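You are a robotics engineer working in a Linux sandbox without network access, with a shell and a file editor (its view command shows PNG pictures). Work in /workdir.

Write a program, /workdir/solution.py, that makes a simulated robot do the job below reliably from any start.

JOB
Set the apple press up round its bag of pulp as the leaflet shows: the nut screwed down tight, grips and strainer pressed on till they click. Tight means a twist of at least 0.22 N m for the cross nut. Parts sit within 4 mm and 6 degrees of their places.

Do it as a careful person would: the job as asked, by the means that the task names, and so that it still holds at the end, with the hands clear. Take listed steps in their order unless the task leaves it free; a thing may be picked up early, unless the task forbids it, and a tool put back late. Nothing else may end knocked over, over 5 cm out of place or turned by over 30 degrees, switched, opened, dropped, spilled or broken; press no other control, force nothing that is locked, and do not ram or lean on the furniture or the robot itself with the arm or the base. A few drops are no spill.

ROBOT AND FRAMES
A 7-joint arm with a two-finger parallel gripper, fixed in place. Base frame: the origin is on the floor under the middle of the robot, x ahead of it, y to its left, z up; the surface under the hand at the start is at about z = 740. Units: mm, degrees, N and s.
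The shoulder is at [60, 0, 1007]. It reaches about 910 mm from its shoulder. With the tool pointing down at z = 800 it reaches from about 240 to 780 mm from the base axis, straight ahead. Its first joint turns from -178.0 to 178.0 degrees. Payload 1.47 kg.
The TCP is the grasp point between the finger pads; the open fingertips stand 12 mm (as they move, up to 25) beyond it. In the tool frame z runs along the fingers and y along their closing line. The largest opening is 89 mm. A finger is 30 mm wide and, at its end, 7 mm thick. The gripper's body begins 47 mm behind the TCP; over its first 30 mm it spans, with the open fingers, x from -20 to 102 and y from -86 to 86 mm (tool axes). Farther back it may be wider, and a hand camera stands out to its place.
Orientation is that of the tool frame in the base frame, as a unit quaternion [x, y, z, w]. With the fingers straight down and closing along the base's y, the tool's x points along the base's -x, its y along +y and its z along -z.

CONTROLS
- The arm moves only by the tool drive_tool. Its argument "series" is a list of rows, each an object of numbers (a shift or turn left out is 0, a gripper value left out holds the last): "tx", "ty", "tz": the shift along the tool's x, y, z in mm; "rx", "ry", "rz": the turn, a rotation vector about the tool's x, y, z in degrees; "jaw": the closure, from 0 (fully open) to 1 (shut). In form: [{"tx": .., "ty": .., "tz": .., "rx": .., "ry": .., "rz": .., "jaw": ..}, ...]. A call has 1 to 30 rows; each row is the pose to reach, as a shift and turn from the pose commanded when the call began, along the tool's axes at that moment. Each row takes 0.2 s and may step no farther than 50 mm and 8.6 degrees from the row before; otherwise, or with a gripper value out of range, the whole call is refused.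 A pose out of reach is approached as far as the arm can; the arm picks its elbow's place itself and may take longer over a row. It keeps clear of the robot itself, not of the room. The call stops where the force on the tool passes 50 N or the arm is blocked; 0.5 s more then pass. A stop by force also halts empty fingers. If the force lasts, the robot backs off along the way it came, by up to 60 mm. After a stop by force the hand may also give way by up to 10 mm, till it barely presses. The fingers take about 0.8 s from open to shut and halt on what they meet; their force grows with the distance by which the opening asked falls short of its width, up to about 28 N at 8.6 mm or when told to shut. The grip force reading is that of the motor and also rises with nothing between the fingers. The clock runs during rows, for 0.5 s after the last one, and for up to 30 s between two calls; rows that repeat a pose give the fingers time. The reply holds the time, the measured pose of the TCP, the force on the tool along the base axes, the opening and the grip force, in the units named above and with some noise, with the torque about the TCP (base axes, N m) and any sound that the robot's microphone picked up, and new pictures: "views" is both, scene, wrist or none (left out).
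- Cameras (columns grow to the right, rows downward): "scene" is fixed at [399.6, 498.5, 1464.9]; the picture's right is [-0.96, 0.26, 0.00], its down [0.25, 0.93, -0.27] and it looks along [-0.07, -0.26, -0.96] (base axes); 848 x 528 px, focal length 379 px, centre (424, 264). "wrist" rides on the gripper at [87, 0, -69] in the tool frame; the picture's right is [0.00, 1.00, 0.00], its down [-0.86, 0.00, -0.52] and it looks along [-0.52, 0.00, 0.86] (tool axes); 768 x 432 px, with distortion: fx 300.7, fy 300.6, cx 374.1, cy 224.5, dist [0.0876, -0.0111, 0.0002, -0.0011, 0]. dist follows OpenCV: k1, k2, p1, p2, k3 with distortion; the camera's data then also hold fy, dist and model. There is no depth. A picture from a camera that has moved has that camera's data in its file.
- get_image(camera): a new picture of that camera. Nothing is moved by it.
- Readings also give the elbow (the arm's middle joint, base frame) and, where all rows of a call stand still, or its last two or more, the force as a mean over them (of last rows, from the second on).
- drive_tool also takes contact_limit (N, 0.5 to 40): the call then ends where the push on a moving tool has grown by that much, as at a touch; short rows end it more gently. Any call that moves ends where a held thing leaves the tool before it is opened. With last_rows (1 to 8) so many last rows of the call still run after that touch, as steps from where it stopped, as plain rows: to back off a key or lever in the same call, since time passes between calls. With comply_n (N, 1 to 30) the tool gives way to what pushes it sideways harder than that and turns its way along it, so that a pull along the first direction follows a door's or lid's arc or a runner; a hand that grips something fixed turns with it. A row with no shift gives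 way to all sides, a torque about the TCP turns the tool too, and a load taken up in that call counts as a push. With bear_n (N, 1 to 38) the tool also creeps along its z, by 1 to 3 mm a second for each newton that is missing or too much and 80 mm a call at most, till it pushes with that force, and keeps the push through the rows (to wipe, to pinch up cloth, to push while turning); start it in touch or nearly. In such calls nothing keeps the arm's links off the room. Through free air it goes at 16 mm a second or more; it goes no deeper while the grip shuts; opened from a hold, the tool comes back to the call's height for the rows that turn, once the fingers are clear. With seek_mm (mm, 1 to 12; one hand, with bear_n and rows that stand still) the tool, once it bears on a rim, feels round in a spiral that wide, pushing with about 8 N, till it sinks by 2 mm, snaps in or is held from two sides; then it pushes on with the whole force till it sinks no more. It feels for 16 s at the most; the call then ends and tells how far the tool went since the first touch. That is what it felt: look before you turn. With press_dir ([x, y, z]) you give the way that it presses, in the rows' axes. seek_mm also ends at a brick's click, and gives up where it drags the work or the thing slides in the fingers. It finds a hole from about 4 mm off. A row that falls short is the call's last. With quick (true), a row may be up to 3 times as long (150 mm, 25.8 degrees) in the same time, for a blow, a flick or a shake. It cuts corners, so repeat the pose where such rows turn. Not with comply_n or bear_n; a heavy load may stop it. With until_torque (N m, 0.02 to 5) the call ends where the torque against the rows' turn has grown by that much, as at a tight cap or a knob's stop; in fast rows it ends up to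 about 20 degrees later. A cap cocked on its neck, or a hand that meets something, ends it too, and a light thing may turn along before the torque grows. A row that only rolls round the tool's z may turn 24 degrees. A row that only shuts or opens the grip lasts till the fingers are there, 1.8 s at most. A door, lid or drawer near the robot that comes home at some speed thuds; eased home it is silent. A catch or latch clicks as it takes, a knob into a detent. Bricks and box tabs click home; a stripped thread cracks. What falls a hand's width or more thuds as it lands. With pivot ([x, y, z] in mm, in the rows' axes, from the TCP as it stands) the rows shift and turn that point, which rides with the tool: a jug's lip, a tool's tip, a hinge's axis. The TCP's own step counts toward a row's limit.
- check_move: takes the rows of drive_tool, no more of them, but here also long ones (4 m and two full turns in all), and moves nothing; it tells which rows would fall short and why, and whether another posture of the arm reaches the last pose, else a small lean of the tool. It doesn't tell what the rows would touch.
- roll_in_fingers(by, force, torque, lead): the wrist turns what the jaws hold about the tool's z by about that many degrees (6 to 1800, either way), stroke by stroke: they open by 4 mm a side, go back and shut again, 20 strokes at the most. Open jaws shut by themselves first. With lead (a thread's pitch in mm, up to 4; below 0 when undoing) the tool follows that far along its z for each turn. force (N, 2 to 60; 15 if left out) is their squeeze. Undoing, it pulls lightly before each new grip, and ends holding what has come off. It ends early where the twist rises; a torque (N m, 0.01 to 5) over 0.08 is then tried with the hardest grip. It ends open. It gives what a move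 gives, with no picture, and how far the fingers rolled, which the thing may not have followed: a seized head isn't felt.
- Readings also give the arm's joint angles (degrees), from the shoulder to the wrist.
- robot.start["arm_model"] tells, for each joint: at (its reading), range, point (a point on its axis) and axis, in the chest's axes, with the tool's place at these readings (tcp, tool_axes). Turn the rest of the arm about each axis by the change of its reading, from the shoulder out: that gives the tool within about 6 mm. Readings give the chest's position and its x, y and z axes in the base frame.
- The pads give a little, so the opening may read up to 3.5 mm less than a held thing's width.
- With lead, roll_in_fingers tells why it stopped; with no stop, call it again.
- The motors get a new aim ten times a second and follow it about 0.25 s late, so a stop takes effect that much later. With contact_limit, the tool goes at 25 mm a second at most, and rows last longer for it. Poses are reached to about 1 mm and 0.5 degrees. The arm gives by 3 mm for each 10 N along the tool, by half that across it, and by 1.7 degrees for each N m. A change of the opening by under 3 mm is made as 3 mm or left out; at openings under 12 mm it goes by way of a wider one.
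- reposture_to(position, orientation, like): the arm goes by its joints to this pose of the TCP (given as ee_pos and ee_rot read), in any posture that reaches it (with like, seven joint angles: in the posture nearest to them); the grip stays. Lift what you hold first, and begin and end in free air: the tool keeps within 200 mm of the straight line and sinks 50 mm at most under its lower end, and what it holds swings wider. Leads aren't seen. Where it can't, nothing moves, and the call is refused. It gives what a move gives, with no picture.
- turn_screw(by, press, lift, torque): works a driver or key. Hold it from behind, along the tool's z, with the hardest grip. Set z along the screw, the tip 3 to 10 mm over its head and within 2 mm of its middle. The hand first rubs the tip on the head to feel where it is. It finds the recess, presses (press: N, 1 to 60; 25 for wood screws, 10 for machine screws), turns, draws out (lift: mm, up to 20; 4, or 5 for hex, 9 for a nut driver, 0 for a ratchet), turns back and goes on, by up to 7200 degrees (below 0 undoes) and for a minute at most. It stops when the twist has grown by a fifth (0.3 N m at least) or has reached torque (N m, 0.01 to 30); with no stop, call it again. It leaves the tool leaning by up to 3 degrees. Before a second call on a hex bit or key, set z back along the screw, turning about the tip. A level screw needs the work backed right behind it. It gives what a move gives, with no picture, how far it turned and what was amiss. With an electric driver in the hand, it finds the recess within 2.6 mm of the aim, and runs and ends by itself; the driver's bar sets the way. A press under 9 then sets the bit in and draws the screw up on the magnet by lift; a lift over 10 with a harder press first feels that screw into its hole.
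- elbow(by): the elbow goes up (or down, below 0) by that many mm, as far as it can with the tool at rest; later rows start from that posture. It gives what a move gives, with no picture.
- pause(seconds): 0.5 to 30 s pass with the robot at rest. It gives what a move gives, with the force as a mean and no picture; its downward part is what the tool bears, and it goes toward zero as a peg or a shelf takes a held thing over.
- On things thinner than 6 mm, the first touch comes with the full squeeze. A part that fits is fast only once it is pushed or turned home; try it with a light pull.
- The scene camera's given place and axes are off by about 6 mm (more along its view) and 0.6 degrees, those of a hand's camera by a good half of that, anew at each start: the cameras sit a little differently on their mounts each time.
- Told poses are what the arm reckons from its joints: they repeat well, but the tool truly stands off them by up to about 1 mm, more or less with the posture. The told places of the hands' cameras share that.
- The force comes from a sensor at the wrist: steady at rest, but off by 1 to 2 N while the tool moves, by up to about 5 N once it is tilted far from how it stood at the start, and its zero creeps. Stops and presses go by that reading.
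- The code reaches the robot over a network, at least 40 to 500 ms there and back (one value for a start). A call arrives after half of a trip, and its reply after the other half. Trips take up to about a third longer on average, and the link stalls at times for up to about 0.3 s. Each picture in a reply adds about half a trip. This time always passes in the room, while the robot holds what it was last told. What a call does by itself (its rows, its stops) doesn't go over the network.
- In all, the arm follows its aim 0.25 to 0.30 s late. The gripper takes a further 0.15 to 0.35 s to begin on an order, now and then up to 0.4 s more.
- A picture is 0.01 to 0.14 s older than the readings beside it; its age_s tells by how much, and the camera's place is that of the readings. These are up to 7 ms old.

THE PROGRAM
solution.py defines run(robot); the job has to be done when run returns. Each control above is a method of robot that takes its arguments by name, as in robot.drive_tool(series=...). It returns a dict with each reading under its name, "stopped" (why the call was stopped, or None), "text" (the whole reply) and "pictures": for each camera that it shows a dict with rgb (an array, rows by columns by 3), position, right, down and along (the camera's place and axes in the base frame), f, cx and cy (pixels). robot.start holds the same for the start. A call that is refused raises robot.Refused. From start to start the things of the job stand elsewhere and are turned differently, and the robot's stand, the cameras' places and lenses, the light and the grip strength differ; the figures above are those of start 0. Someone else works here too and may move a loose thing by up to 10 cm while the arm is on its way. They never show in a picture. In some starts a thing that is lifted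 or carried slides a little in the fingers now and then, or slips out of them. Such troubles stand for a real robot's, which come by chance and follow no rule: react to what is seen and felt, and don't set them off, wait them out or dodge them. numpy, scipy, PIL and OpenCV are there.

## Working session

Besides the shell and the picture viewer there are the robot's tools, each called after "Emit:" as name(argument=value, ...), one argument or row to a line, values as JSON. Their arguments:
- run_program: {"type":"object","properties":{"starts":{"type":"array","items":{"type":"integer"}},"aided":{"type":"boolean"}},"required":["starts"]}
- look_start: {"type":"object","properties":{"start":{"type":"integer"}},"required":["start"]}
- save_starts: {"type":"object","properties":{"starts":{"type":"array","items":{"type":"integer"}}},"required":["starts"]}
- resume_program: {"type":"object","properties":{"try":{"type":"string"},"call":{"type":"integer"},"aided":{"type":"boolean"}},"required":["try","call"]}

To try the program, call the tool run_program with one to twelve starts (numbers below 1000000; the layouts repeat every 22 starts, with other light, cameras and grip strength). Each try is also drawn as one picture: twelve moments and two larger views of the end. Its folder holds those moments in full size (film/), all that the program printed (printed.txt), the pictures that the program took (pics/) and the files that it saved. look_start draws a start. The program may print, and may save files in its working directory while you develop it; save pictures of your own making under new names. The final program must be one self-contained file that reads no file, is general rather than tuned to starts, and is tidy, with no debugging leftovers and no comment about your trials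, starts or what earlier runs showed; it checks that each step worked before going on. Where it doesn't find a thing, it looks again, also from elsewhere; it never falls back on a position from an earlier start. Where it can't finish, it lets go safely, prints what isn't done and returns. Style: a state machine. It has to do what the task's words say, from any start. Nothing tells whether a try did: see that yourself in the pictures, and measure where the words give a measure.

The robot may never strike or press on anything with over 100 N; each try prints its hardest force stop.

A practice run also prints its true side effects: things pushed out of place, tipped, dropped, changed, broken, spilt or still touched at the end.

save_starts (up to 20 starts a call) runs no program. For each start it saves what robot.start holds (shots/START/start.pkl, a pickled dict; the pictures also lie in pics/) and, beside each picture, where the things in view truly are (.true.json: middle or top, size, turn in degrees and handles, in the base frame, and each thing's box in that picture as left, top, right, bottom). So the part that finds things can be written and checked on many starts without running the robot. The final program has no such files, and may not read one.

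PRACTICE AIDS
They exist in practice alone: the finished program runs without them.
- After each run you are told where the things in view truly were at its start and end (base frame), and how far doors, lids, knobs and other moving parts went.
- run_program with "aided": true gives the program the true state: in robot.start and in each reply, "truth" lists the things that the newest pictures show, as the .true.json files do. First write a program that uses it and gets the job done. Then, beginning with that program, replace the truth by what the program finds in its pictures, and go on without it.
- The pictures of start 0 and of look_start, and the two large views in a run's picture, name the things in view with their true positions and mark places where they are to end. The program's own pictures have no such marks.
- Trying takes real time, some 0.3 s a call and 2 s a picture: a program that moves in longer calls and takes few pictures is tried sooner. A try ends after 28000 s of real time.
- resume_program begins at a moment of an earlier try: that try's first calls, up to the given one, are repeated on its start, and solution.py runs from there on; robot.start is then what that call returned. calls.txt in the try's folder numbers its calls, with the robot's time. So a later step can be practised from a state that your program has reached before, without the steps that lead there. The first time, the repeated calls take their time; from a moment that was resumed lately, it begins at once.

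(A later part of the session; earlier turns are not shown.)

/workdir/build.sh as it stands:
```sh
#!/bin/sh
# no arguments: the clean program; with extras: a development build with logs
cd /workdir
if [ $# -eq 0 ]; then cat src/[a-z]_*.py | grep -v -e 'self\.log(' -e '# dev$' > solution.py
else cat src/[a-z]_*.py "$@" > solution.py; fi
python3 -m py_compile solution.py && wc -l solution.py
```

```bash
cd /workdir; wc -c src/h_job.py; head -c 29000 src/h_job.py
```

```text
36804 src/h_job.py


# ---------------------------------------------------------------- the job

NEAR_PRESS = np.array([2.0, 2.0, 1.0, 0.15, 0.15, 0.3])
SLIDES = (4, 8, 12, -5)
SLIPS = [shift(x) for x in (3, -3, 6, -6)] + [turn(y=angle) for angle in (9, -9, 20, -20)]
HOPS = [(0, 0), (1.4, 0), (-1.4, 0), (0, 1.4), (0, -1.4), (2, 2), (-2, -2), (2, -2), (-2, 2)]
ON_THREAD = np.array([1.5, 1.5, 5.0, 0.5, 0.5, 6.0])
WRIST_END, CRANK, TIGHT, FIRMEST = 168.0, 46.0, 0.38, 44.0


class Job:
    """A state machine: each state is a method that returns the next state."""
    TRIES = 16

    def __init__(self, robot):
        self.robot, self.arm = robot, Arm(robot)
        self.site = self.planner = self.move = None
        self.steps, self.tries, self.shunned, self.lost = list(LEAFLET), 0, [], []
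        self.held = self.hold = self.first_hold = self.grasped_at = self.planned_in = self.placed = None
        self.drift, self.trail, self.tight_at = np.eye(4), [], 0.0
        self.fastened = self.doubtful = self.shaken = False

    @property
    def step(self):
        return self.steps[0]

    @property
    def frame(self):
        return self.step.frame(self.site.assembly)

    def run(self):
        state = self.survey
        while state:
            try:
                state = state()
            except Exception as trouble:
                print(f"{self.steps[0].kind if self.steps else 'end'}: {trouble}")
                state = self.recover if self.steps else None

    # ---- moving and looking

    @property
    def carried(self):
        """The hand and what it holds, each as (shape, pose in the tool's frame)."""
        hand = [(finger_shape(self.arm.opening), np.eye(4)), (HAND, np.eye(4))]
        return hand + ([(self.held.shape, self.hold)] if self.held else [])

    def is_clear(self, tool):
        """Whether the hand and what it holds have room at a tool pose."""
        standing = self.site.things(self.held) + self.site.bounds if self.site else []
        return all(gap((shape, tool @ pose), other) > 10 for shape, pose in self.carried for other in standing)

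    def can_stand(self, tool, opening):
        """Whether the arm reaches a pose without folding up tight, and has ample room there and above it."""
        (joints,), (reached,) = self.arm.kinematics.solve(tool)
        return reached and joints[3] < 165 and (self.planner is None or self.planner.clearance([tool], opening, joints) > 10)

    def travel(self, goal, opening=None):
        """Carries the hand and what it holds over everything on the bench to a pose."""
        arm, points = self.arm, np.vstack(solids_of([*self.carried, (finger_shape(0), np.eye(4))]))
        way = arm.kinematics.forward(np.linspace(*arm.joints_to(goal), 15))[0]
        hang = max(-(points @ pose[2, :3]).min() for pose in (arm.aim, *way, goal))
        height = max(BENCH_Z + SPINDLE_Z, self.site.top if self.site else 0) + 60 + hang
        rise = arm.ascent(arm.aim, height, self.is_clear) if arm.aim[2, 3] < height - 10 else [arm.aim]
        arm.travel(self.off_walls(rise), self.off_walls(arm.ascent(goal, height, self.is_clear))[::-1], opening)

    def off_walls(self, way):
        """A way up that goes on, away from the walls, till the hand can turn freely."""
        if self.site is None:
            return way
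        press = self.site.press.pose
        over = np.maximum(apply(inverse(press), way[-1][:3, 3])[:2] - self.site.high + 130, 0)
        away = shift(*-press[:2, :2] @ over) @ way[-1]
        return way + [away] * bool(over.any() and self.arm.kinematics.can_follow([way[-1], away]))

    def skim(self, goal):
        """Carries the held part to a pose as low as is safe, so that it can't fall far."""
        way = self.planner.low_way(self.held, self.carried, *self.arm.joints_to(goal))
        self.log("low way", way is not None and len(way))
        if way is None:
            self.travel(goal)
        else:
            self.arm.glide(way)
            self.arm.follow([goal])

    def views_of(self, point, distance, rolls=range(-180, 180, 30)):
        """Pictures of a point from above and from three sides, as far as the arm gets there."""
        pictures, way, kinematics = [], bearing(point - self.arm.kinematics.shoulder), self.arm.kinematics
        for side, pitches in ((180, (31, 15, 40)), *[(side, (0, 15, 40, 52)) for side in (265, 95, 20)]):
            choices = list(itertools.product(pitches, rolls))
            views = np.array([viewpoint(point, way + side, pitch, distance, roll) for pitch, roll in choices])
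            costs = kinematics.strain(kinematics.solve(views)[0]) + [2 * pitches.index(pitch) + abs(roll) / 180 for pitch, roll in choices]
            view = next((view for view in views[np.argsort(costs)] if self.can_stand(view, MAX_OPENING)), None)
            if view is not None:
                self.travel(view, MAX_OPENING)
                pictures.append(self.arm.look())
        return pictures

    def sweep(self, aside=0.0):
        """Pictures of the whole bench, which the scene camera tells the direction of."""
        arm, shoulder = self.arm, self.arm.kinematics.shoulder
        scene = Picture(self.robot.get_image(camera="scene")["pictures"]["scene"], Camera())
        bench = scene.on_level(np.argwhere(scene.colours[::4, ::4] == BENCH)[:, ::-1] * 4, BENCH_Z) - shoulder
        ways = bearing(bench[length(bench[:, :2]) < 900].T)
        middle = (np.mean(np.percentile(ways, [2, 98])) if len(ways) > 50 else 0) + aside
        ways = np.minimum(middle + np.arange(-60, 61, 30), 104 - np.arange(40, -1, -10))
        pictures = []
        for way in ways if bearing(arm.pose[:3, 3] - shoulder) < ways.mean() else ways[::-1]:
            self.travel(shift(*shoulder[:2]) @ turn(z=way) @ shift(470, 0, BENCH_Z + 420) @ tool_down(180, 32), MAX_OPENING)
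            pictures.append(arm.look())
        return pictures

    def read_hold(self, picture):
        """Measures how the part sits in the fingers: as it was grasped, as it was last seen, slid or swung."""
        part, tool, others = self.held, self.arm.pose, self.seen_things(self.held)
        pads, last = tool @ shift(z=fingertip(self.move.width) - 8), tool @ self.hold
        down = -unit(UP - tool[2, 1] * tool[:3, 1])
        guesses = [(0, tool @ self.first_hold, WIDE), (0.03, last, COARSE[1:])]
        guesses += [(0.03, last, WIDE)] * (self.hold is not self.first_hold)
        guesses += [(0.05, shift(*slide * down) @ last, WIDE) for slide in SLIDES]
        guesses += [(0.06, pads @ slip @ inverse(pads) @ last, COARSE[1:]) for slip in SLIPS if part.kind != "pin"]
        rating = -1
        kk = 0  # dev
        for cost, guess, rounds in guesses:
            if rating < 0.6 or cost < 0.06:
                pose = in_fingers(part.shape, guess, pads, picture, rounds + FINE, others)
                merit = support(part.shape, pose, [picture], others) - cost
                kk = cost if merit > rating else kk  # dev
                rating, part.pose = (merit, pose) if merit > rating else (rating, part.pose)
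        self.log("hold", rating, kk, as_vector(inverse(pads) @ part.pose @ inverse(self.first_hold) @ inverse(tool) @ pads))
        if rating < 0.33:
            self.doubtful = True
            raise Trouble("it isn't seen in the fingers")
        self.hold = inverse(tool) @ part.pose

    def has_hold(self):
        return self.arm.opening > max(self.move.width - 5.5, 0.6)

    def check_hold(self):
        if not self.has_hold():
            raise Trouble("it left the fingers")

    def seen_things(self, *but):
        """The things of the site where the latest picture of the press has them."""
        return [(shape, self.drift @ pose) for shape, pose in self.site.things(*but)]

    def read_press(self, picture, part):
        """Measures how far the press stands from where the arm, in this posture, takes it to be."""
        frame = self.site.press.pose @ shift(z=BAG_Z)
        self.drift = fit([thing for thing in self.site.assembly if thing is not part], [picture], NEAR_PRESS, frame,
                         WIDE[1:] + FINE, [(part.shape, self.drift @ part.pose)])
        self.log("press", as_vector(inverse(frame) @ self.drift @ frame))

    def read_part(self, part):
        """Measures a part at the press in a new picture, and tells how well the picture bears it out."""
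        picture = self.arm.look()
        self.read_press(picture, part)
        if part.kind == "grip" and self.placed:
            on_nut = inverse(self.frame) @ part.pose
            self.site.refresh([self.site.assembly[NUT]], picture, self.drift)
            part.pose = self.frame @ on_nut
        others, guesses, spread = self.seen_things(part), [self.drift @ part.pose], LOOSE
        if part.kind in HALVES:
            guesses = [best_fit(part.kind, guesses[0], [picture], others, LOOSE)[1].pose, *guesses]
        if part.kind == "nut" and self.step.kind == "nut" and length((part.pose - self.site.press.pose)[:2, 3]) < 5:
            guesses = [self.drift @ self.site.press.pose @ shift(z=NUT_Z + height) @ turn(z=angle)
                       for height in (0, 5, 10) for angle in range(0, 180, 6)]
            guesses, spread = sorted(guesses, key=lambda pose: -likeness(part.shape, pose, [picture], others))[:4], ON_THREAD
        rating, pose = best_refined(part.shape, guesses, [picture], spread, WIDE[len(guesses) == 1:] + FINE, others)
        part.pose = inverse(self.drift) @ pose
        self.site.refresh(self.step.concerned(self.site.assembly), picture, self.drift)
        return rating, picture

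    def tool_for(self, pose):
        """The tool's pose that has the held part at this pose of the site."""
        return self.drift @ pose @ inverse(self.hold)

    def rise(self, height):
        """Goes straight up, gently at first, as far as the arm reaches."""
        poses = [shift(z=z) @ self.arm.aim for z in (3, 8, 16, 30, 50, 80, height) if z <= height]
        reached = self.arm.kinematics.solve(poses)[1]
        self.arm.follow([pose for k, pose in enumerate(poses) if k < 4 or reached[k]], or_short=True)

    def forget(self, *parts):
        """Has parts searched for, beginning where they were last."""
        self.lost += [part for part in parts if part in self.site.loose]
        self.site.loose = [thing for thing in self.site.loose if thing not in parts]

    # ---- states

    def survey(self):
        arm, sweep = self.arm, self.sweep(15 * (self.tries % 3) * (-1) ** self.tries)
        sight_fingers(sweep, arm.pose, arm.opening)
        view = TopView(sweep, shift(z=BENCH_Z), (-100, -700), (800, 700))
        rated = [best_fit("press", guess, sweep, []) for guess in view.guesses(SHAPES["press"], np.eye(4), 3)]
        rating, press = max(rated, key=lambda pair: pair[0], default=(0, None))
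        if rating < 0.3:
            raise Trouble("the press isn't in view")
        pictures = sweep + self.views_of(apply(press.pose, 90 * UP), 370, (0,))
        rated = [best_fit("press", press.pose @ turn(z=yaw), pictures, []) for yaw in range(-14, 15, 7)]
        press = max(rated, key=lambda pair: pair[0])[1]
        upright = shift(*press.pose[:3, 3]) @ turn(z=bearing(press.pose[:2, 0]))
        press.pose = fit([(press.shape, upright), (SHAPES["spindle"], upright)], pictures, (6, 6, 2, 0, 0, 3), upright,
                         COARSE[1:] + FINE + FINE, camera=arm.camera) @ upright
        self.log("press rating", rate(press, pictures, []), support(*press, pictures, []), likeness(*press, pictures, []), as_vector(press.pose), as_vector(arm.camera.mount))
        if rate(press, pictures, []) < 0.52:
            raise Trouble("the press isn't seen well")
        self.site = Site(press, pictures, arm.kinematics.shoulder)
        self.site.take_stock(pictures)
        self.planner, self.tries = Planner(self.site, arm.kinematics), 0
        self.log("survey", as_vector(press.pose), as_vector(arm.camera.mount), [k for k in STOCK if self.site.missing(k)])
        return self.plan

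    def plan(self):
        if not self.steps:
            return self.finish
        self.tries += 1
        if self.tries > self.TRIES:
            return self.give_up
        step = self.step
        parts = [thing for thing in self.site.loose if thing.kind == step.kind]
        if not parts:
            raise Trouble("it isn't in view")
        self.placed = next((part for part in parts if step.has(part, self.frame, self.fastened)), None)
        if self.placed:
            self.travel(self.planner.view_of(self.placed), MAX_OPENING)
            return self.inspect
        strays = sorted(filter(self.site.on_press, self.site.loose), key=lambda part: -part.centre[2])
        if strays[1:] or strays and strays[0].kind != step.kind:
            self.move = self.planner.clearing(strays[0], self.shunned)
        else:
            self.move = self.planner.next_move(strays or parts, step.routes(self.frame), self.shunned)
        if self.move is None:
            self.forget(*strays[:1] or parts)
            raise Trouble("no grasp fits")
        self.planned_in = self.frame
        self.log("plan", step.kind, self.move.purpose, getattr(self.move, "cost", 0), self.move.part.centre, apply(self.move.tool, [0, 0, fingertip(self.move.width)]), self.move.tool[2, [0, 2]])
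        return self.approach

    def approach(self):
        """Goes over the part and checks that it and its neighbours still lie as they were seen."""
        move, site, part = self.move, self.site, self.move.part
        ready, before = part.pose @ move.pick @ shift(z=-move.back), part.centre
        height = max(ready[2, 3] + 55, site.bench_z + 150)
        hovers = [shift(z=height - pose[2, 3]) @ pose for pose in (ready @ shift(z=-back) for back in (60, 30, 0))]
        self.travel(next((pose for pose in hovers[:-1] if self.can_stand(pose, move.opening)), hovers[-1]), move.opening)
        self.drift = np.eye(4)
        if site.on_press(part):
            rating, picture = self.read_part(part)
        else:
            picture = self.arm.look()
            rating = site.find_again(part, picture)
        self.log("seen", rating, part.centre - before)
        if rating < Site.LIKELY:
            part.pose = move.origin
            self.forget(part)
        self.forget(*site.review([picture], before, 0.25))
        if self.lost:
            return self.search
        change = as_vector(inverse(move.origin) @ part.pose)
        if length(part.centre - before) > 9 or length(change[3:]) > 12:
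            return self.plan
        return self.drag if move.purpose == DRAG else self.grasp

    def drag(self):
        """Draws a part over the bench with the shut fingertips on its top; how it then lies has to be seen."""
        arm, move = self.arm, self.move
        tool = move.part.pose @ move.pick
        arm.follow([shift(z=arm.aim[2, 3] - tool[2, 3]) @ tool, shift(z=25) @ tool])
        if not arm.move(shift(z=self.site.bench_z + 6 - move.part.heights.max()) @ tool, 3, contact_limit=3):
            arm.bear(arm.line(move.route[-1] @ inverse(move.origin) @ arm.aim, 6), 5)
            move.part.pose = move.route[-1]
        self.log("dragged", arm.pose[:3, 3] - tool[:3, 3], arm.force, arm.stopped)
        self.rise(80)
        self.forget(move.part)
        return self.search

    def grasp(self):
        arm, move = self.arm, self.move
        goal = self.grasped_at = self.drift @ move.part.pose @ move.pick
        ready = goal @ shift(z=-move.back)
        arm.follow([shift(z=arm.aim[2, 3] - ready[2, 3]) @ ready, shift(z=50) @ ready])
        arm.settle(shift(z=42) @ ready, 0.8)
        if not arm.drive(arm.line(ready, 5) + arm.line(goal, 5, ready), contact_limit=5):
            if length((arm.pose - goal)[:3, 3]) > 2.5:
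                raise Trouble("the fingers met something on the way down")
            arm.move(shift(z=1) @ arm.aim)
        arm.set_opening(0)
        self.log("grasp", arm.opening, move.width, as_vector(inverse(self.grasped_at) @ arm.pose), arm.force)
        if not -4.5 < arm.opening - move.width < 2.5 or arm.opening < 0.6:
            raise Trouble("the fingers didn't close on it")
        self.hold = self.first_hold = inverse(move.tool)
        self.drift, self.doubtful = np.eye(4), False
        if move.purpose == TIP:
            return self.tip
        self.held = move.part
        return self.lift

    def tip(self):
        """Rolls a part upright, with its weight on the bench."""
        arm, move = self.arm, self.move
        aside = self.grasped_at @ inverse(move.origin @ move.tool)
        rows, last = [], arm.aim
        for pose in move.route:
            rows += arm.line(aside @ pose @ move.tool, start=last)
            last = rows[-1]
        if not arm.drive(rows + [last], contact_limit=12):
            raise Trouble("it met something on the bench")
        self.log("tipped", arm.opening, arm.force, arm.torque)
        self.held = move.part
        return self.release

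    def lift(self):
        self.fastened, self.arm.heard = False, ""
        if not self.arm.move(shift(z=8) @ self.arm.aim, 4, contact_limit=15):
            self.check_hold()
            self.held = None
            raise Trouble("it is stuck")
        self.rise(40)
        self.log("lifted", self.arm.opening, self.arm.force, self.arm.torque)
        self.check_hold()
        self.read_hold(self.arm.look())
        return self.carry

    def carry(self):
        """Takes the part to the start of its route; if it has slid in the fingers, of a route that is still open."""
        move = self.move
        if self.has_slid():
            routes = self.step.routes(self.planned_in) if move.purpose == FIT else [move.route]
            move.route = self.planner.best_route(self.held, self.hold, move.width, routes)
            if move.route is None:
                raise Trouble("it has slid too far in the fingers")
            move.tool = inverse(self.hold)
        self.skim(shift(z=4) @ self.tool_for(move.route[0]))
        self.check_hold()
        return self.line_up

    def has_slid(self):
        slip = as_vector(self.hold @ self.move.tool)
        return length(slip[:3]) > 4 or length(slip[3:]) > 4

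    def line_up(self):
        """Takes the part along its route to just over its place, measuring on the way."""
        arm, move = self.arm, self.move
        for k in range(len(move.route) - 1):
            if k and not arm.move(self.tool_for(move.route[k]), 5, contact_limit=5):
                raise Trouble("it met something on the way in")
            if k == 0 or move.route[k][2, 3] < move.route[k - 1][2, 3] - 1:
                self.centre_on(k)
            self.trail.append(arm.aim)
        return self.lower

    def centre_on(self, k):
        """Brings the held part to a pose of its route by what the pictures show of it and of what it has to meet."""
        arm, move, site = self.arm, self.move, self.site
        for _ in range(3):
            before, picture = self.tool_for(move.route[k]), arm.look()
            self.read_hold(picture)
            if move.purpose == FIT:
                self.held.pose = inverse(self.drift) @ self.held.pose
                self.read_press(picture, self.held)
                self.held.pose = inverse(self.drift) @ arm.pose @ self.hold
                site.refresh(self.step.concerned(site.assembly), picture, self.drift)
                move.route = [self.frame @ inverse(self.planned_in) @ pose for pose in move.route]
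                self.log("frame", as_vector(inverse(site.press.pose) @ self.frame), as_vector(inverse(self.planned_in) @ self.frame))
                self.planned_in = self.frame
            if self.has_slid() and self.planner.best_route(self.held, self.hold, move.width, [move.route]) is None:
                raise Trouble("it has slid too far in the fingers")
            change = as_vector(inverse(before) @ self.tool_for(move.route[k]))
            arm.settle(self.tool_for(move.route[k]))
            self.check_hold()
            if length(change[:3]) < 3 and length(change[3:]) < 3:
                break

    def descend(self, aside):
        """Lowers the part, shifted aside, till it touches.  Tells how far over its goal it then is."""
        arm, goal = self.arm, self.tool_for(self.move.route[-1])
        if self.move.purpose == FIT and self.step.gate:
            gate = self.step.frame(self.site.assembly, self.step.gate)
            over = shift(*aside) @ self.tool_for(gate @ inverse(self.frame) @ self.move.route[-1])
            way = [shift(z=arm.aim[2, 3] - goal[2, 3]) @ over] * 2
            if not arm.drive(way + arm.line(shift(z=18) @ over, 1.5, way[0]), contact_limit=3.5):
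                return arm.pose[2, 3] - goal[2, 3]
        goal = shift(*aside) @ goal
        way = [shift(z=arm.aim[2, 3] - goal[2, 3]) @ goal] * 2
        way += arm.line(shift(z=-5) @ goal, max(1.2, (way[0][2, 3] - goal[2, 3] + 5) / 27), way[0])
        arm.drive(way, contact_limit=3.5)
        return arm.pose[2, 3] - goal[2, 3]

    def next_aside(self, aside, idle, hops):
        """Where to try next, from how the readings at the touch differ from the idle ones: the way that a bevel
        pushes the part, else away from the spot of the rim round it that it stands on, else round about."""
        arm, press = self.arm, self.drift @ self.site.press.pose
        force, torque = arm.force - idle[0], 1000 * (arm.torque - idle[1])
        if length(force[:2]) > 1.4 and length(aside) < 3:
            return aside + 0.9 * unit(force[:2])
        if self.step.gate and force[2] > 2 and length(aside) < 4:
            spot = arm.pose[:2, 3] + (torque[[1, 0]] * [-1, 1] + (arm.pose @ self.hold - arm.pose)[2, 3] * force[:2]) / force[2]
            self.log("spot", (spot - press[:2, 3]) @ press[:2, :2])
            return aside - 1.2 * unit(spot - press[:2, 3])
        return press[:2, :2] @ next(hops, (0, 0))

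    def lower(self):
        """Lowers the part till it touches.  If that comes too early, it measures again and tries beside."""
        arm, step, fitting = self.arm, self.step, self.move.purpose == FIT
        slack, hops, aside = step.slack if fitting else 4.0, iter(HOPS), np.zeros(2)
        for attempt in range(len(HOPS) + 1 if fitting else 2):
            if attempt:
                arm.move(shift(z=self.tool_for(self.move.route[-2])[2, 3] - arm.aim[2, 3]) @ arm.aim, 6)
                self.centre_on(-2)
            idle, height = (arm.force, arm.torque), self.descend(aside)
            self.check_hold()
            self.log("lowered", attempt, height, bool(arm.stopped), aside @ self.site.press.pose[:2, :2])
            if fitting and not arm.stopped:
                self.doubtful = True
                raise Trouble("it came down on nothing")
            if fitting and height >= slack:
                height -= arm.pose[2, 3]
                if attempt and step.bearers is BY_PRESS and step.turns is ANY_TURN:
                    arm.bear([arm.aim] * 2, 8, seek_mm=4)
                else:
                    arm.drive([shift(z=-2) @ arm.aim] * 3)
                height += arm.pose[2, 3]
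                self.log("pushed", height, (arm.force - idle[0]) @ self.site.press.pose[:3, :3])
            if height < slack:
                return self.start_thread if step.kind == "nut" and fitting else self.release
            aside = self.next_aside(aside, idle, hops)
        raise Trouble("it doesn't go into its place")

    def start_thread(self):
        """Gives the nut its first part of a turn, bearing on it lightly."""
        arm, centre = self.arm, (self.arm.aim @ self.hold)[:3, 3]
        angles = np.arange(6, min(180, WRIST_END - arm.joints[6]), 6)
        arm.bear([about(centre, turn(z=-angle)) @ arm.aim for angle in angles], 3, until_torque=0.3)
        self.log('started', 'z', (inverse(self.drift @ self.site.press.pose) @ arm.pose @ self.hold)[2, 3], 'j7', arm.joints[6], 'F', arm.force, 'T', arm.torque, arm.opening, arm.stopped)
        return self.release

    def release(self):
        arm, part, move = self.arm, self.held, self.move
        part.pose, self.held, self.trail = inverse(self.drift) @ arm.pose @ self.hold, None, []
        arm.set_opening(move.width + 8)
        if move.purpose == TOPPLE or not rises_past(part, part.pose @ move.tool, move.width + 8):
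            arm.move(arm.aim @ shift(z=-BACK), 8, opening=move.width + 14)
        self.rise(70 if arm.aim[2, 3] < BENCH_Z + 260 else 45)
        if move.purpose == FIT:
            self.placed, self.fastened = part, "snap" in arm.heard
            part.pose = shift(z=min(0, move.route[-1][2, 3] - part.pose[2, 3])) @ part.pose
            return self.inspect
        if move.purpose == TOPPLE or self.doubtful or part.kind in HALVES and part.pose[2, 2] < 0.9:
            self.forget(part)
            return self.search
        part.pose = self.site.settled(part)
        return self.plan

    def inspect(self):
        """Checks that the part sits in its place, and goes on to fasten it or to the next step."""
        part, step, site = self.placed, self.step, self.site
        rating, picture = self.read_part(part)
        self.log("placed", rating, as_vector(inverse(self.frame @ step.seat_of(part, self.frame)) @ part.pose))
        if rating < 0.4:
            self.forget(part)
            raise Trouble("it isn't seen in its place")
        if not step.has(part, self.frame, self.fastened):
            self.placed, self.fastened = None, False
            return self.plan
        if part.kind == "pin":
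            self.check_pin(part, picture)
        if step.proud and not self.fastened:
            return self.spin if part.kind == "nut" else self.press_home
        part.seat = step.seat_of(part, self.frame)
        if not step.proud:
            x, y, _ = apply(inverse(site.press.pose), part.centre) - apply(part.seat, part.shape.middle)
            yaw = bearing((inverse(site.press.pose @ part.seat) @ part.pose)[:2, 0])
            part.pose = site.press.pose @ shift(x, y) @ part.seat @ about(part.shape.middle, turn(z=yaw))
            site.refresh([part], picture, self.drift)
        site.loose.remove(part)
        site.fitted.append(part)
        self.steps.pop(0)
        self.move, self.placed, self.tries, self.shunned, self.fastened = None, None, 0, [], False
        if part.kind == "nut":
            self.tight_at = bearing(part.pose[:2, 0])
        if part.kind == "grip": self.log("nut back", wrap(bearing(site.assembly[NUT].pose[:2, 0]) - self.tight_at))
        if part.kind == "grip" and wrap(bearing(site.assembly[NUT].pose[:2, 0]) - self.tight_at) > 5:
            return self.spin
        return self.plan

    def check_pin(self, pin, picture):
        """Checks from all round that a pin is in line with the lugs: seen from one side, it might hang beside them."""
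        site, pictures, parts = self.site, [picture, *self.views_of(pin.centre, 330)], [pin, *self.site.fitted[:2]]
        poses = [best_fit(part.kind, part.pose, pictures, site.things(part), LOOSE)[1].pose for part in parts]
        necks = [apply(inverse(half) @ poses[0], 85 * UP) for half in poses[1:]]
        self.log("necks", *[np.array([x, abs(y) - PIN_Y]) for x, y, _ in necks])
        if max(np.hypot(x, abs(y) - PIN_Y) for x, y, _ in necks) > 6:
            for part, pose in zip(parts, poses):
                part.pose = pose
            self.shaken = True
            raise Trouble("it isn't through the lugs")

    def crank(self, angle):
        """The tool's pose that has the shut fingertips beside the nut's hub, in this direction from it."""
        point = apply(self.drift @ self.site.press.pose, (NUT_Z + 10) * UP) + CRANK * turn(z=angle)[:3, 0]
        return shift(*point) @ tool_down(bearing(self.site.press.centre - self.arm.kinematics.shoulder) + 180) @ shift(z=-fingertip(0))

    def twist(self, idle):
        """The tool's twist on the nut in N m, from how its readings differ from the idle ones."""
        arm = self.arm
        lever = (arm.pose - self.drift @ self.site.press.pose)[:3, 3] / 1000
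        return arm.torque[2] - idle[1][2] + np.cross(lever, arm.force - idle[0])[2]

    def spin(self):
        """Pushes the nut round by its bar with the shut fingers, slowly as it gets stiff, till it is tight."""
        arm, nut = self.arm, self.placed or self.site.assembly[NUT]
        angle = first = bearing(nut.pose[:2, 0]) + 90
        self.travel(shift(z=50) @ self.crank(angle), 0)
        if not arm.move(self.crank(angle), 5, contact_limit=4):
            raise Trouble("the fingers met something on the way down")
        arm.rest()
        idle, wary = (arm.force, arm.torque), 0
        while self.twist(idle) < TIGHT:
            if first - angle > 10 * 360:
                raise Trouble("the thread doesn't take it")
            if wary > 0 or self.twist(idle) > 0.12:
                angle, wary = angle - 3, wary - 1
                arm.drive([self.crank(angle)] * 3)
            else:
                stopped = not arm.drive([self.cr
```

```bash
cd /workdir; tail -c +28900 src/h_job.py; cat dev/dbg.py; cat dev/x.py
```

```text
arm.drive([self.crank(angle)] * 3)
            else:
                stopped = not arm.drive([self.crank(angle - 10 * k) for k in range(1, 16)], contact_limit=5)
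                angle += wrap(bearing((arm.aim - self.drift @ self.site.press.pose)[:2, 3]) - angle)
                wary = 6 * stopped
            self.log('spin', first - angle, self.twist(idle), arm.force - idle[0], bool(arm.stopped))
        arm.drive([self.crank(angle + back) for back in (5, 10, 15, 20, 25)])
        self.rise(50)
        arm.set_opening(60)
        if self.placed:
            self.fastened = True
            return self.inspect
        self.site.refresh([nut], arm.look(), self.drift)
        self.tight_at = bearing(nut.pose[:2, 0])
        return self.plan

    def press_home(self):
        """Presses on the part with the shut fingers, harder step by step, till it clicks."""
        arm, part = self.arm, self.placed
        tool = self.planner.pressing(apply(part.pose, part.shape.high[2] * UP), (0, -8, 8))
        if tool is None:
            raise Trouble("the fingers can't get at it")
        self.travel(shift(z=35) @ tool, 0)
        self.read_press(arm.look(), part)
        tool = self.drift @ tool
        arm.settle(shift(z=6) @ tool)
        idle = arm.force
        if arm.move(shift(z=-5) @ tool, 1.2, contact_limit=4) or arm.pose[2, 3] - tool[2, 3] > 4:
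            raise Trouble("the fingers didn't come down on it")
        self.log("touch", (arm.pose - tool)[:3, 3], arm.force)
        while "snap" not in arm.heard and arm.force[2] - idle[2] < FIRMEST:
            sideways = 0.2 * (arm.force - idle)[:2]
            if not arm.drive([shift(*sideways, -2) @ arm.aim] * 2) or length((arm.pose - tool)[:3, 3]) > 7:
                raise Trouble("the fingers slid off it")
        self.log("pushed", (arm.aim - tool)[:3, 3], (arm.pose - tool)[:3, 3], arm.force, arm.heard)
        self.rise(70)
        arm.set_opening(50)
        self.fastened = True
        return self.inspect

    def recover(self):
        """Gets the hand empty and clear."""
        arm, trail = self.arm, self.trail
        self.tries, self.trail = self.tries + 1, []
        if self.tries > self.TRIES:
            return self.give_up
        if self.site is None:
            return self.survey
        arm.rest(1.0)
        if self.move:
            self.shunned.append(self.move.tool)
        if self.held:
            self.shaken |= bool(length((arm.pose @ self.hold - self.site.press.pose)[:2, 3]) < 220)
        if self.held and self.has_hold():
            arm.follow([shift(z=max(0, pose[2, 3] - arm.aim[2, 3])) @ arm.aim for pose in trail[-1:]] + trail[::-1])
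            return self.put_back if self.doubtful else self.set_aside
        if self.held:
            self.held.pose = arm.pose @ self.hold
        if self.move and not self.placed:
            self.forget(self.move.part)
            arm.set_opening(max(arm.opening + 8, self.move.width + 8))
        self.held = None
        self.rise(50)
        return self.search

    def set_aside(self):
        """Finds a place to put the held part down: where it came from, else a free spot."""
        move, part, planner = self.move, self.held, self.planner
        back = [[shift(z=z) @ move.origin @ turn(z=yaw) for z in (50, 0)] for yaw in self.step.turns if move.origin[2, 2] > 0.99]
        choices = [back] if move.purpose == FIT and length((move.origin - self.site.press.pose)[:2, 3]) > 160 else []
        choices += [planner.to_free_spots(part, [rest]) for rest in RESTS[part.kind][:2]]
        choices += [planner.to_free_spots(part, [grounded(part.shape, -(self.grasped_at @ self.hold)[2, :3])])]
        for routes in filter(None, choices):
            route = planner.best_route(part, self.hold, move.width, routes)
            if route:
                move.route, move.purpose, move.tool = route, SHIFT, inverse(self.hold)
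                self.drift, self.doubtful = np.eye(4), True
                return self.carry
        return self.put_back

    def put_back(self):
        """Sets the held part down by feel where it was picked; how it then lies has to be seen."""
        self.skim(shift(z=50) @ self.grasped_at)
        self.arm.move(self.grasped_at, 4, contact_limit=4)
        self.move.purpose, self.drift = TOPPLE, np.eye(4)
        return self.release

    def search(self):
        """Looks closely for what is missing: round where the trouble was, then where there is a hint of it.
        After a fall near the press, the last parts that were laid on it have to be inspected again."""
        site, visited = self.site, []
        spots = [part.centre for part in [*self.lost, self.placed] if part][:1]
        self.move, self.placed, self.drift = None, None, np.eye(4)
        while len(visited) < 4 and (spots or site.missing(self.step.kind)):
            visited.append(spots.pop(0) if spots else self.hint(visited))
            spots += self.look_round(visited[-1])
            spots = [spot for spot in spots if all(length((spot - old)[:2]) > 100 for old in visited)]
        for _ in range(2 * self.shaken):
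            if site.fitted and not LEAFLET[len(site.fitted) - 1].proud:
                site.loose.append(site.fitted.pop())
        self.steps, self.lost, self.shaken = LEAFLET[len(site.fitted):], [], False
        self.log("searched", [(k, site.missing(k)) for k in STOCK if site.missing(k)])
        return self.plan

    def hint(self, visited):
        """The likeliest spot for the missing part, by pictures of the whole bench, that hasn't been visited."""
        site = self.site
        found = site.hunt(self.step.kind, self.sweep(15 * ((self.tries + len(visited)) % 3 - 1)))
        self.log("hint", *[f"{thing.centre.round()} {thing.note.round(2)}" for _, thing in found[:3]])
        spots = [thing.centre for rating, thing in found if rating > Site.LIKELY] + [site.press.centre] + [thing.centre for _, thing in found]
        return next((spot for spot in spots if all(length((spot - old)[:2]) > 100 for old in visited)), site.press.centre)

    def look_round(self, spot):
        """Takes in the missing parts that close pictures show round a spot.  Gives the spots of those too far to be sure of."""
        site, further = self.site, []
        over_press = bool(length((spot - site.press.centre)[:2]) < 110)
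        spot = np.r_[spot[:2], site.top - 30 if over_press else site.bench_z + 20]
        pictures = self.views_of(spot, 330)
        self.forget(*site.review(pictures, spot, 0.35))
        for kind in [kind for kind in STOCK for _ in range(site.missing(kind)) if pictures]:
            guesses = [part.pose for part in self.lost if part.kind == kind] + self.step.seats(self.frame) * (over_press and kind == self.step.kind)
            found = site.hunt(kind, pictures, spot, guesses)
            self.log("hunt", kind, spot, *[f"{thing.centre.round()} {thing.pose[2, :3].round(2)} {thing.note.round(2)}" for _, thing in found[:2]])
            if found and found[0][0] > Site.LIKELY:
                part = found[0][1]
                if length((part.centre - spot)[:2]) > 170:
                    further.append(part.centre)
                else:
                    site.loose.append(part)
        return further

    def give_up(self):
        """Puts what the hand holds back where it was picked, lets go and goes up."""
        arm = self.arm
        try:
            if self.held and self.has_hold():
                self.put_back()
            arm.set_opening(arm.opening + 10)
            self.rise(80)
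        except Exception as trouble:
            print(f"The hand couldn't be cleared: {trouble}")
        print("Not done:", ", ".join(step.kind for step in self.steps))

    def finish(self):
        self.arm.follow(self.arm.ascent(self.arm.aim, BENCH_Z + 440, self.is_clear), MAX_OPENING)
        print("The press is set up.")


def run(robot):
    Job(robot).run()


# ================= dev only
import pickle, os, time
np.set_printoptions(suppress=True,linewidth=200)
def _fmt(v):
    if isinstance(v,(float,np.floating)): return '%.2f'%v
    if isinstance(v,np.ndarray): return '['+' '.join('%.1f'%x if np.abs(v).max()>1.001 else '%.2f'%x for x in v.ravel())+']'
    return str(v)
TRUTH=[];LOG=[];SHOTS=[];CALLS=[0]
def _out(s):
    with open('log.txt','a') as f: f.write(s+'\n')
def _log(self,*v): _out('   '+' '.join(_fmt(x) for x in v))
Job.log=_log
class Counting:
    def __init__(s,robot): s._r=robot;s.start=robot.start;s.Refused=robot.Refused;s.clock=0
    def __getattr__(s,name):
        if name.startswith('_'): raise AttributeError(name)
        f=getattr(s._r,name)
        def g(**k):
            CALLS[0]+=1
            try: r=f(**k)
            except s.Refused as e: _out(f'      REFUSED {name} {e}');raise
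            s.clock=r.get('clock',s.clock)
            if r.get('truth') and r.get('pictures'): TRUTH[:]=r['truth']
            for key in r:
                if key not in KNOWN and not key.startswith('stopped') and r[key]: _out(f'      {name}.{key}: {str(r[key])[:300]}')
            if r.get('stopped') and 'contact_limit' not in k: _out(f'      STOP {name}: '+r['stopped'])
            return r
        return g
KNOWN={'stops so far','the tool went since the first touch',"joints allow a turn about the tool's z of",'mean force','stopped','text','taken','truth','pictures','clock','ee_pos','ee_rot','wrist_force','torque','width','grasp_force','joint angles','elbow','chest position','chest axes'}
def _state(job):
    ids={id(v):k for k,v in SHAPES.items()}
    d={k:v for k,v in job.__dict__.items() if k not in('robot','arm','planner','steps','survey')}
    return dict(d=d,left=len(job.steps),camera=job.arm.camera,aim=job.arm.aim,calls=CALLS[0])
class _P(pickle.Pickler):
    def persistent_id(s,o):
        if isinstance(o,Shape):
            for k,v in SHAPES.items():
                if v is o: return k
            if o is FEET: return 'feet'
        if isinstance(o,type) and o.__name__ in globals() and o.__module__==__name__: return 'class:'+o.__name__
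class _Dummy:
    survey=plan=carry=None
class _U(pickle.Unpickler):
    def find_class(s,m,n): return _Dummy if m=='__main__' else super().find_class(m,n)
    def persistent_load(s,k): return globals()[k[6:]] if k.startswith('class:') else FEET if k=='feet' else SHAPES[k]
def _dump(o,name):
    with open(name,'wb') as f: _P(f,2).dump(o)
def _load(name): return _U(open(name,'rb')).load()
def _wrap_state(name):
    f=getattr(Job,name)
    def g(self):
        _out(f'{name} #{CALLS[0]} t{self.robot.clock:.0f} w{time.time()-T0:.0f}'+(f' ODD {self.arm.joints}' if abs(self.arm.joints[2])>15 else ''))
        if name in SAVE_AT and self.site:
            _dump(_state(self),f'st{CALLS[0]}.pkl' if name!='recover' else f'st{CALLS[0]}r.pkl')
            if STOP(self,name): return None
        try: return f(self)
        except Trouble as e: _out(f'   TROUBLE {e}');raise
        except Exception as e:
            import traceback;_out('   TROUBLE CRASH '+traceback.format_exc());raise
    setattr(Job,name,g)
_look=Arm.look
def _look2(self):
    p=_look(self);j=JOB[0]
    if 1:
        _dump(dict(truth=list(TRUTH),told=p.told,mount=p.camera.mount,tool=self.pose,opening=self.opening,focal=p.focal,centre=p.centre,lens=p.lens,
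               rgb=cv2.imencode('.png',p.rgb.astype(np.uint8))[1],site=j.site,held=j.held,hold=j.hold,move=j.move,drift=j.drift),f'look{CALLS[0]}.pkl')
    _out(f'      look {CALLS[0]}')
    return p
Arm.look=_look2
JOB=[None];T0=time.time();SAVE_AT=('plan','spin','lower','press_home','finish','carry','start_thread','recover')
STOP=lambda job,name:False
RESUME=None;EXTRA=None
def run(robot):
    if 'wrist' not in robot.start.get('pictures',{}): 
        robot.pause(seconds=0.5);robot.start.update(robot.drive_tool(series=[{'tz':0.0}],views='wrist'))
    job=JOB[0]=Job(Counting(robot))
    for n in STATES:
        if hasattr(Job,n): _wrap_state(n)
    if RESUME:
        s=_load(RESUME[0]);s['d'].pop('survey',0);job.__dict__.update(s['d']);job.steps=list(LEAFLET[len(LEAFLET)-s['left']:]);job.arm.camera=s['camera'];job.arm.aim=s['aim'];CALLS[0]=s['calls']
        import glob;d=_load(sorted(glob.glob(os.path.dirname(RESUME[0])+'/look*.pkl'))[0]);job.arm.camera_at=inverse(d['tool'])@d['told']
        if not hasattr(job.site,'spindle'): job.site.spindle=Thing('spindle',job.site.press.pose)
        job.planner=Planner(job.site,job.arm.kinematics);job.survey=getattr(job,RESUME[1])
    job.run()
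    if EXTRA: EXTRA(job)
STATES='survey plan search approach grasp drag tip lift carry line_up lower release inspect recover finish start_thread spin tighten press_home give_up set_aside put_back check_all'.split()
RESUME=('/workdir/runs/038_start129/st716r.pkl','recover')
```

```bash
cd /workdir; cp -r src keep/src_041; ./build.sh dev/dbg.py; df -h /workdir | tail -1; du -sh runs
```

```text
2665 solution.py
/dev/vda        252G   15G   67G  19% /
13G	runs
```

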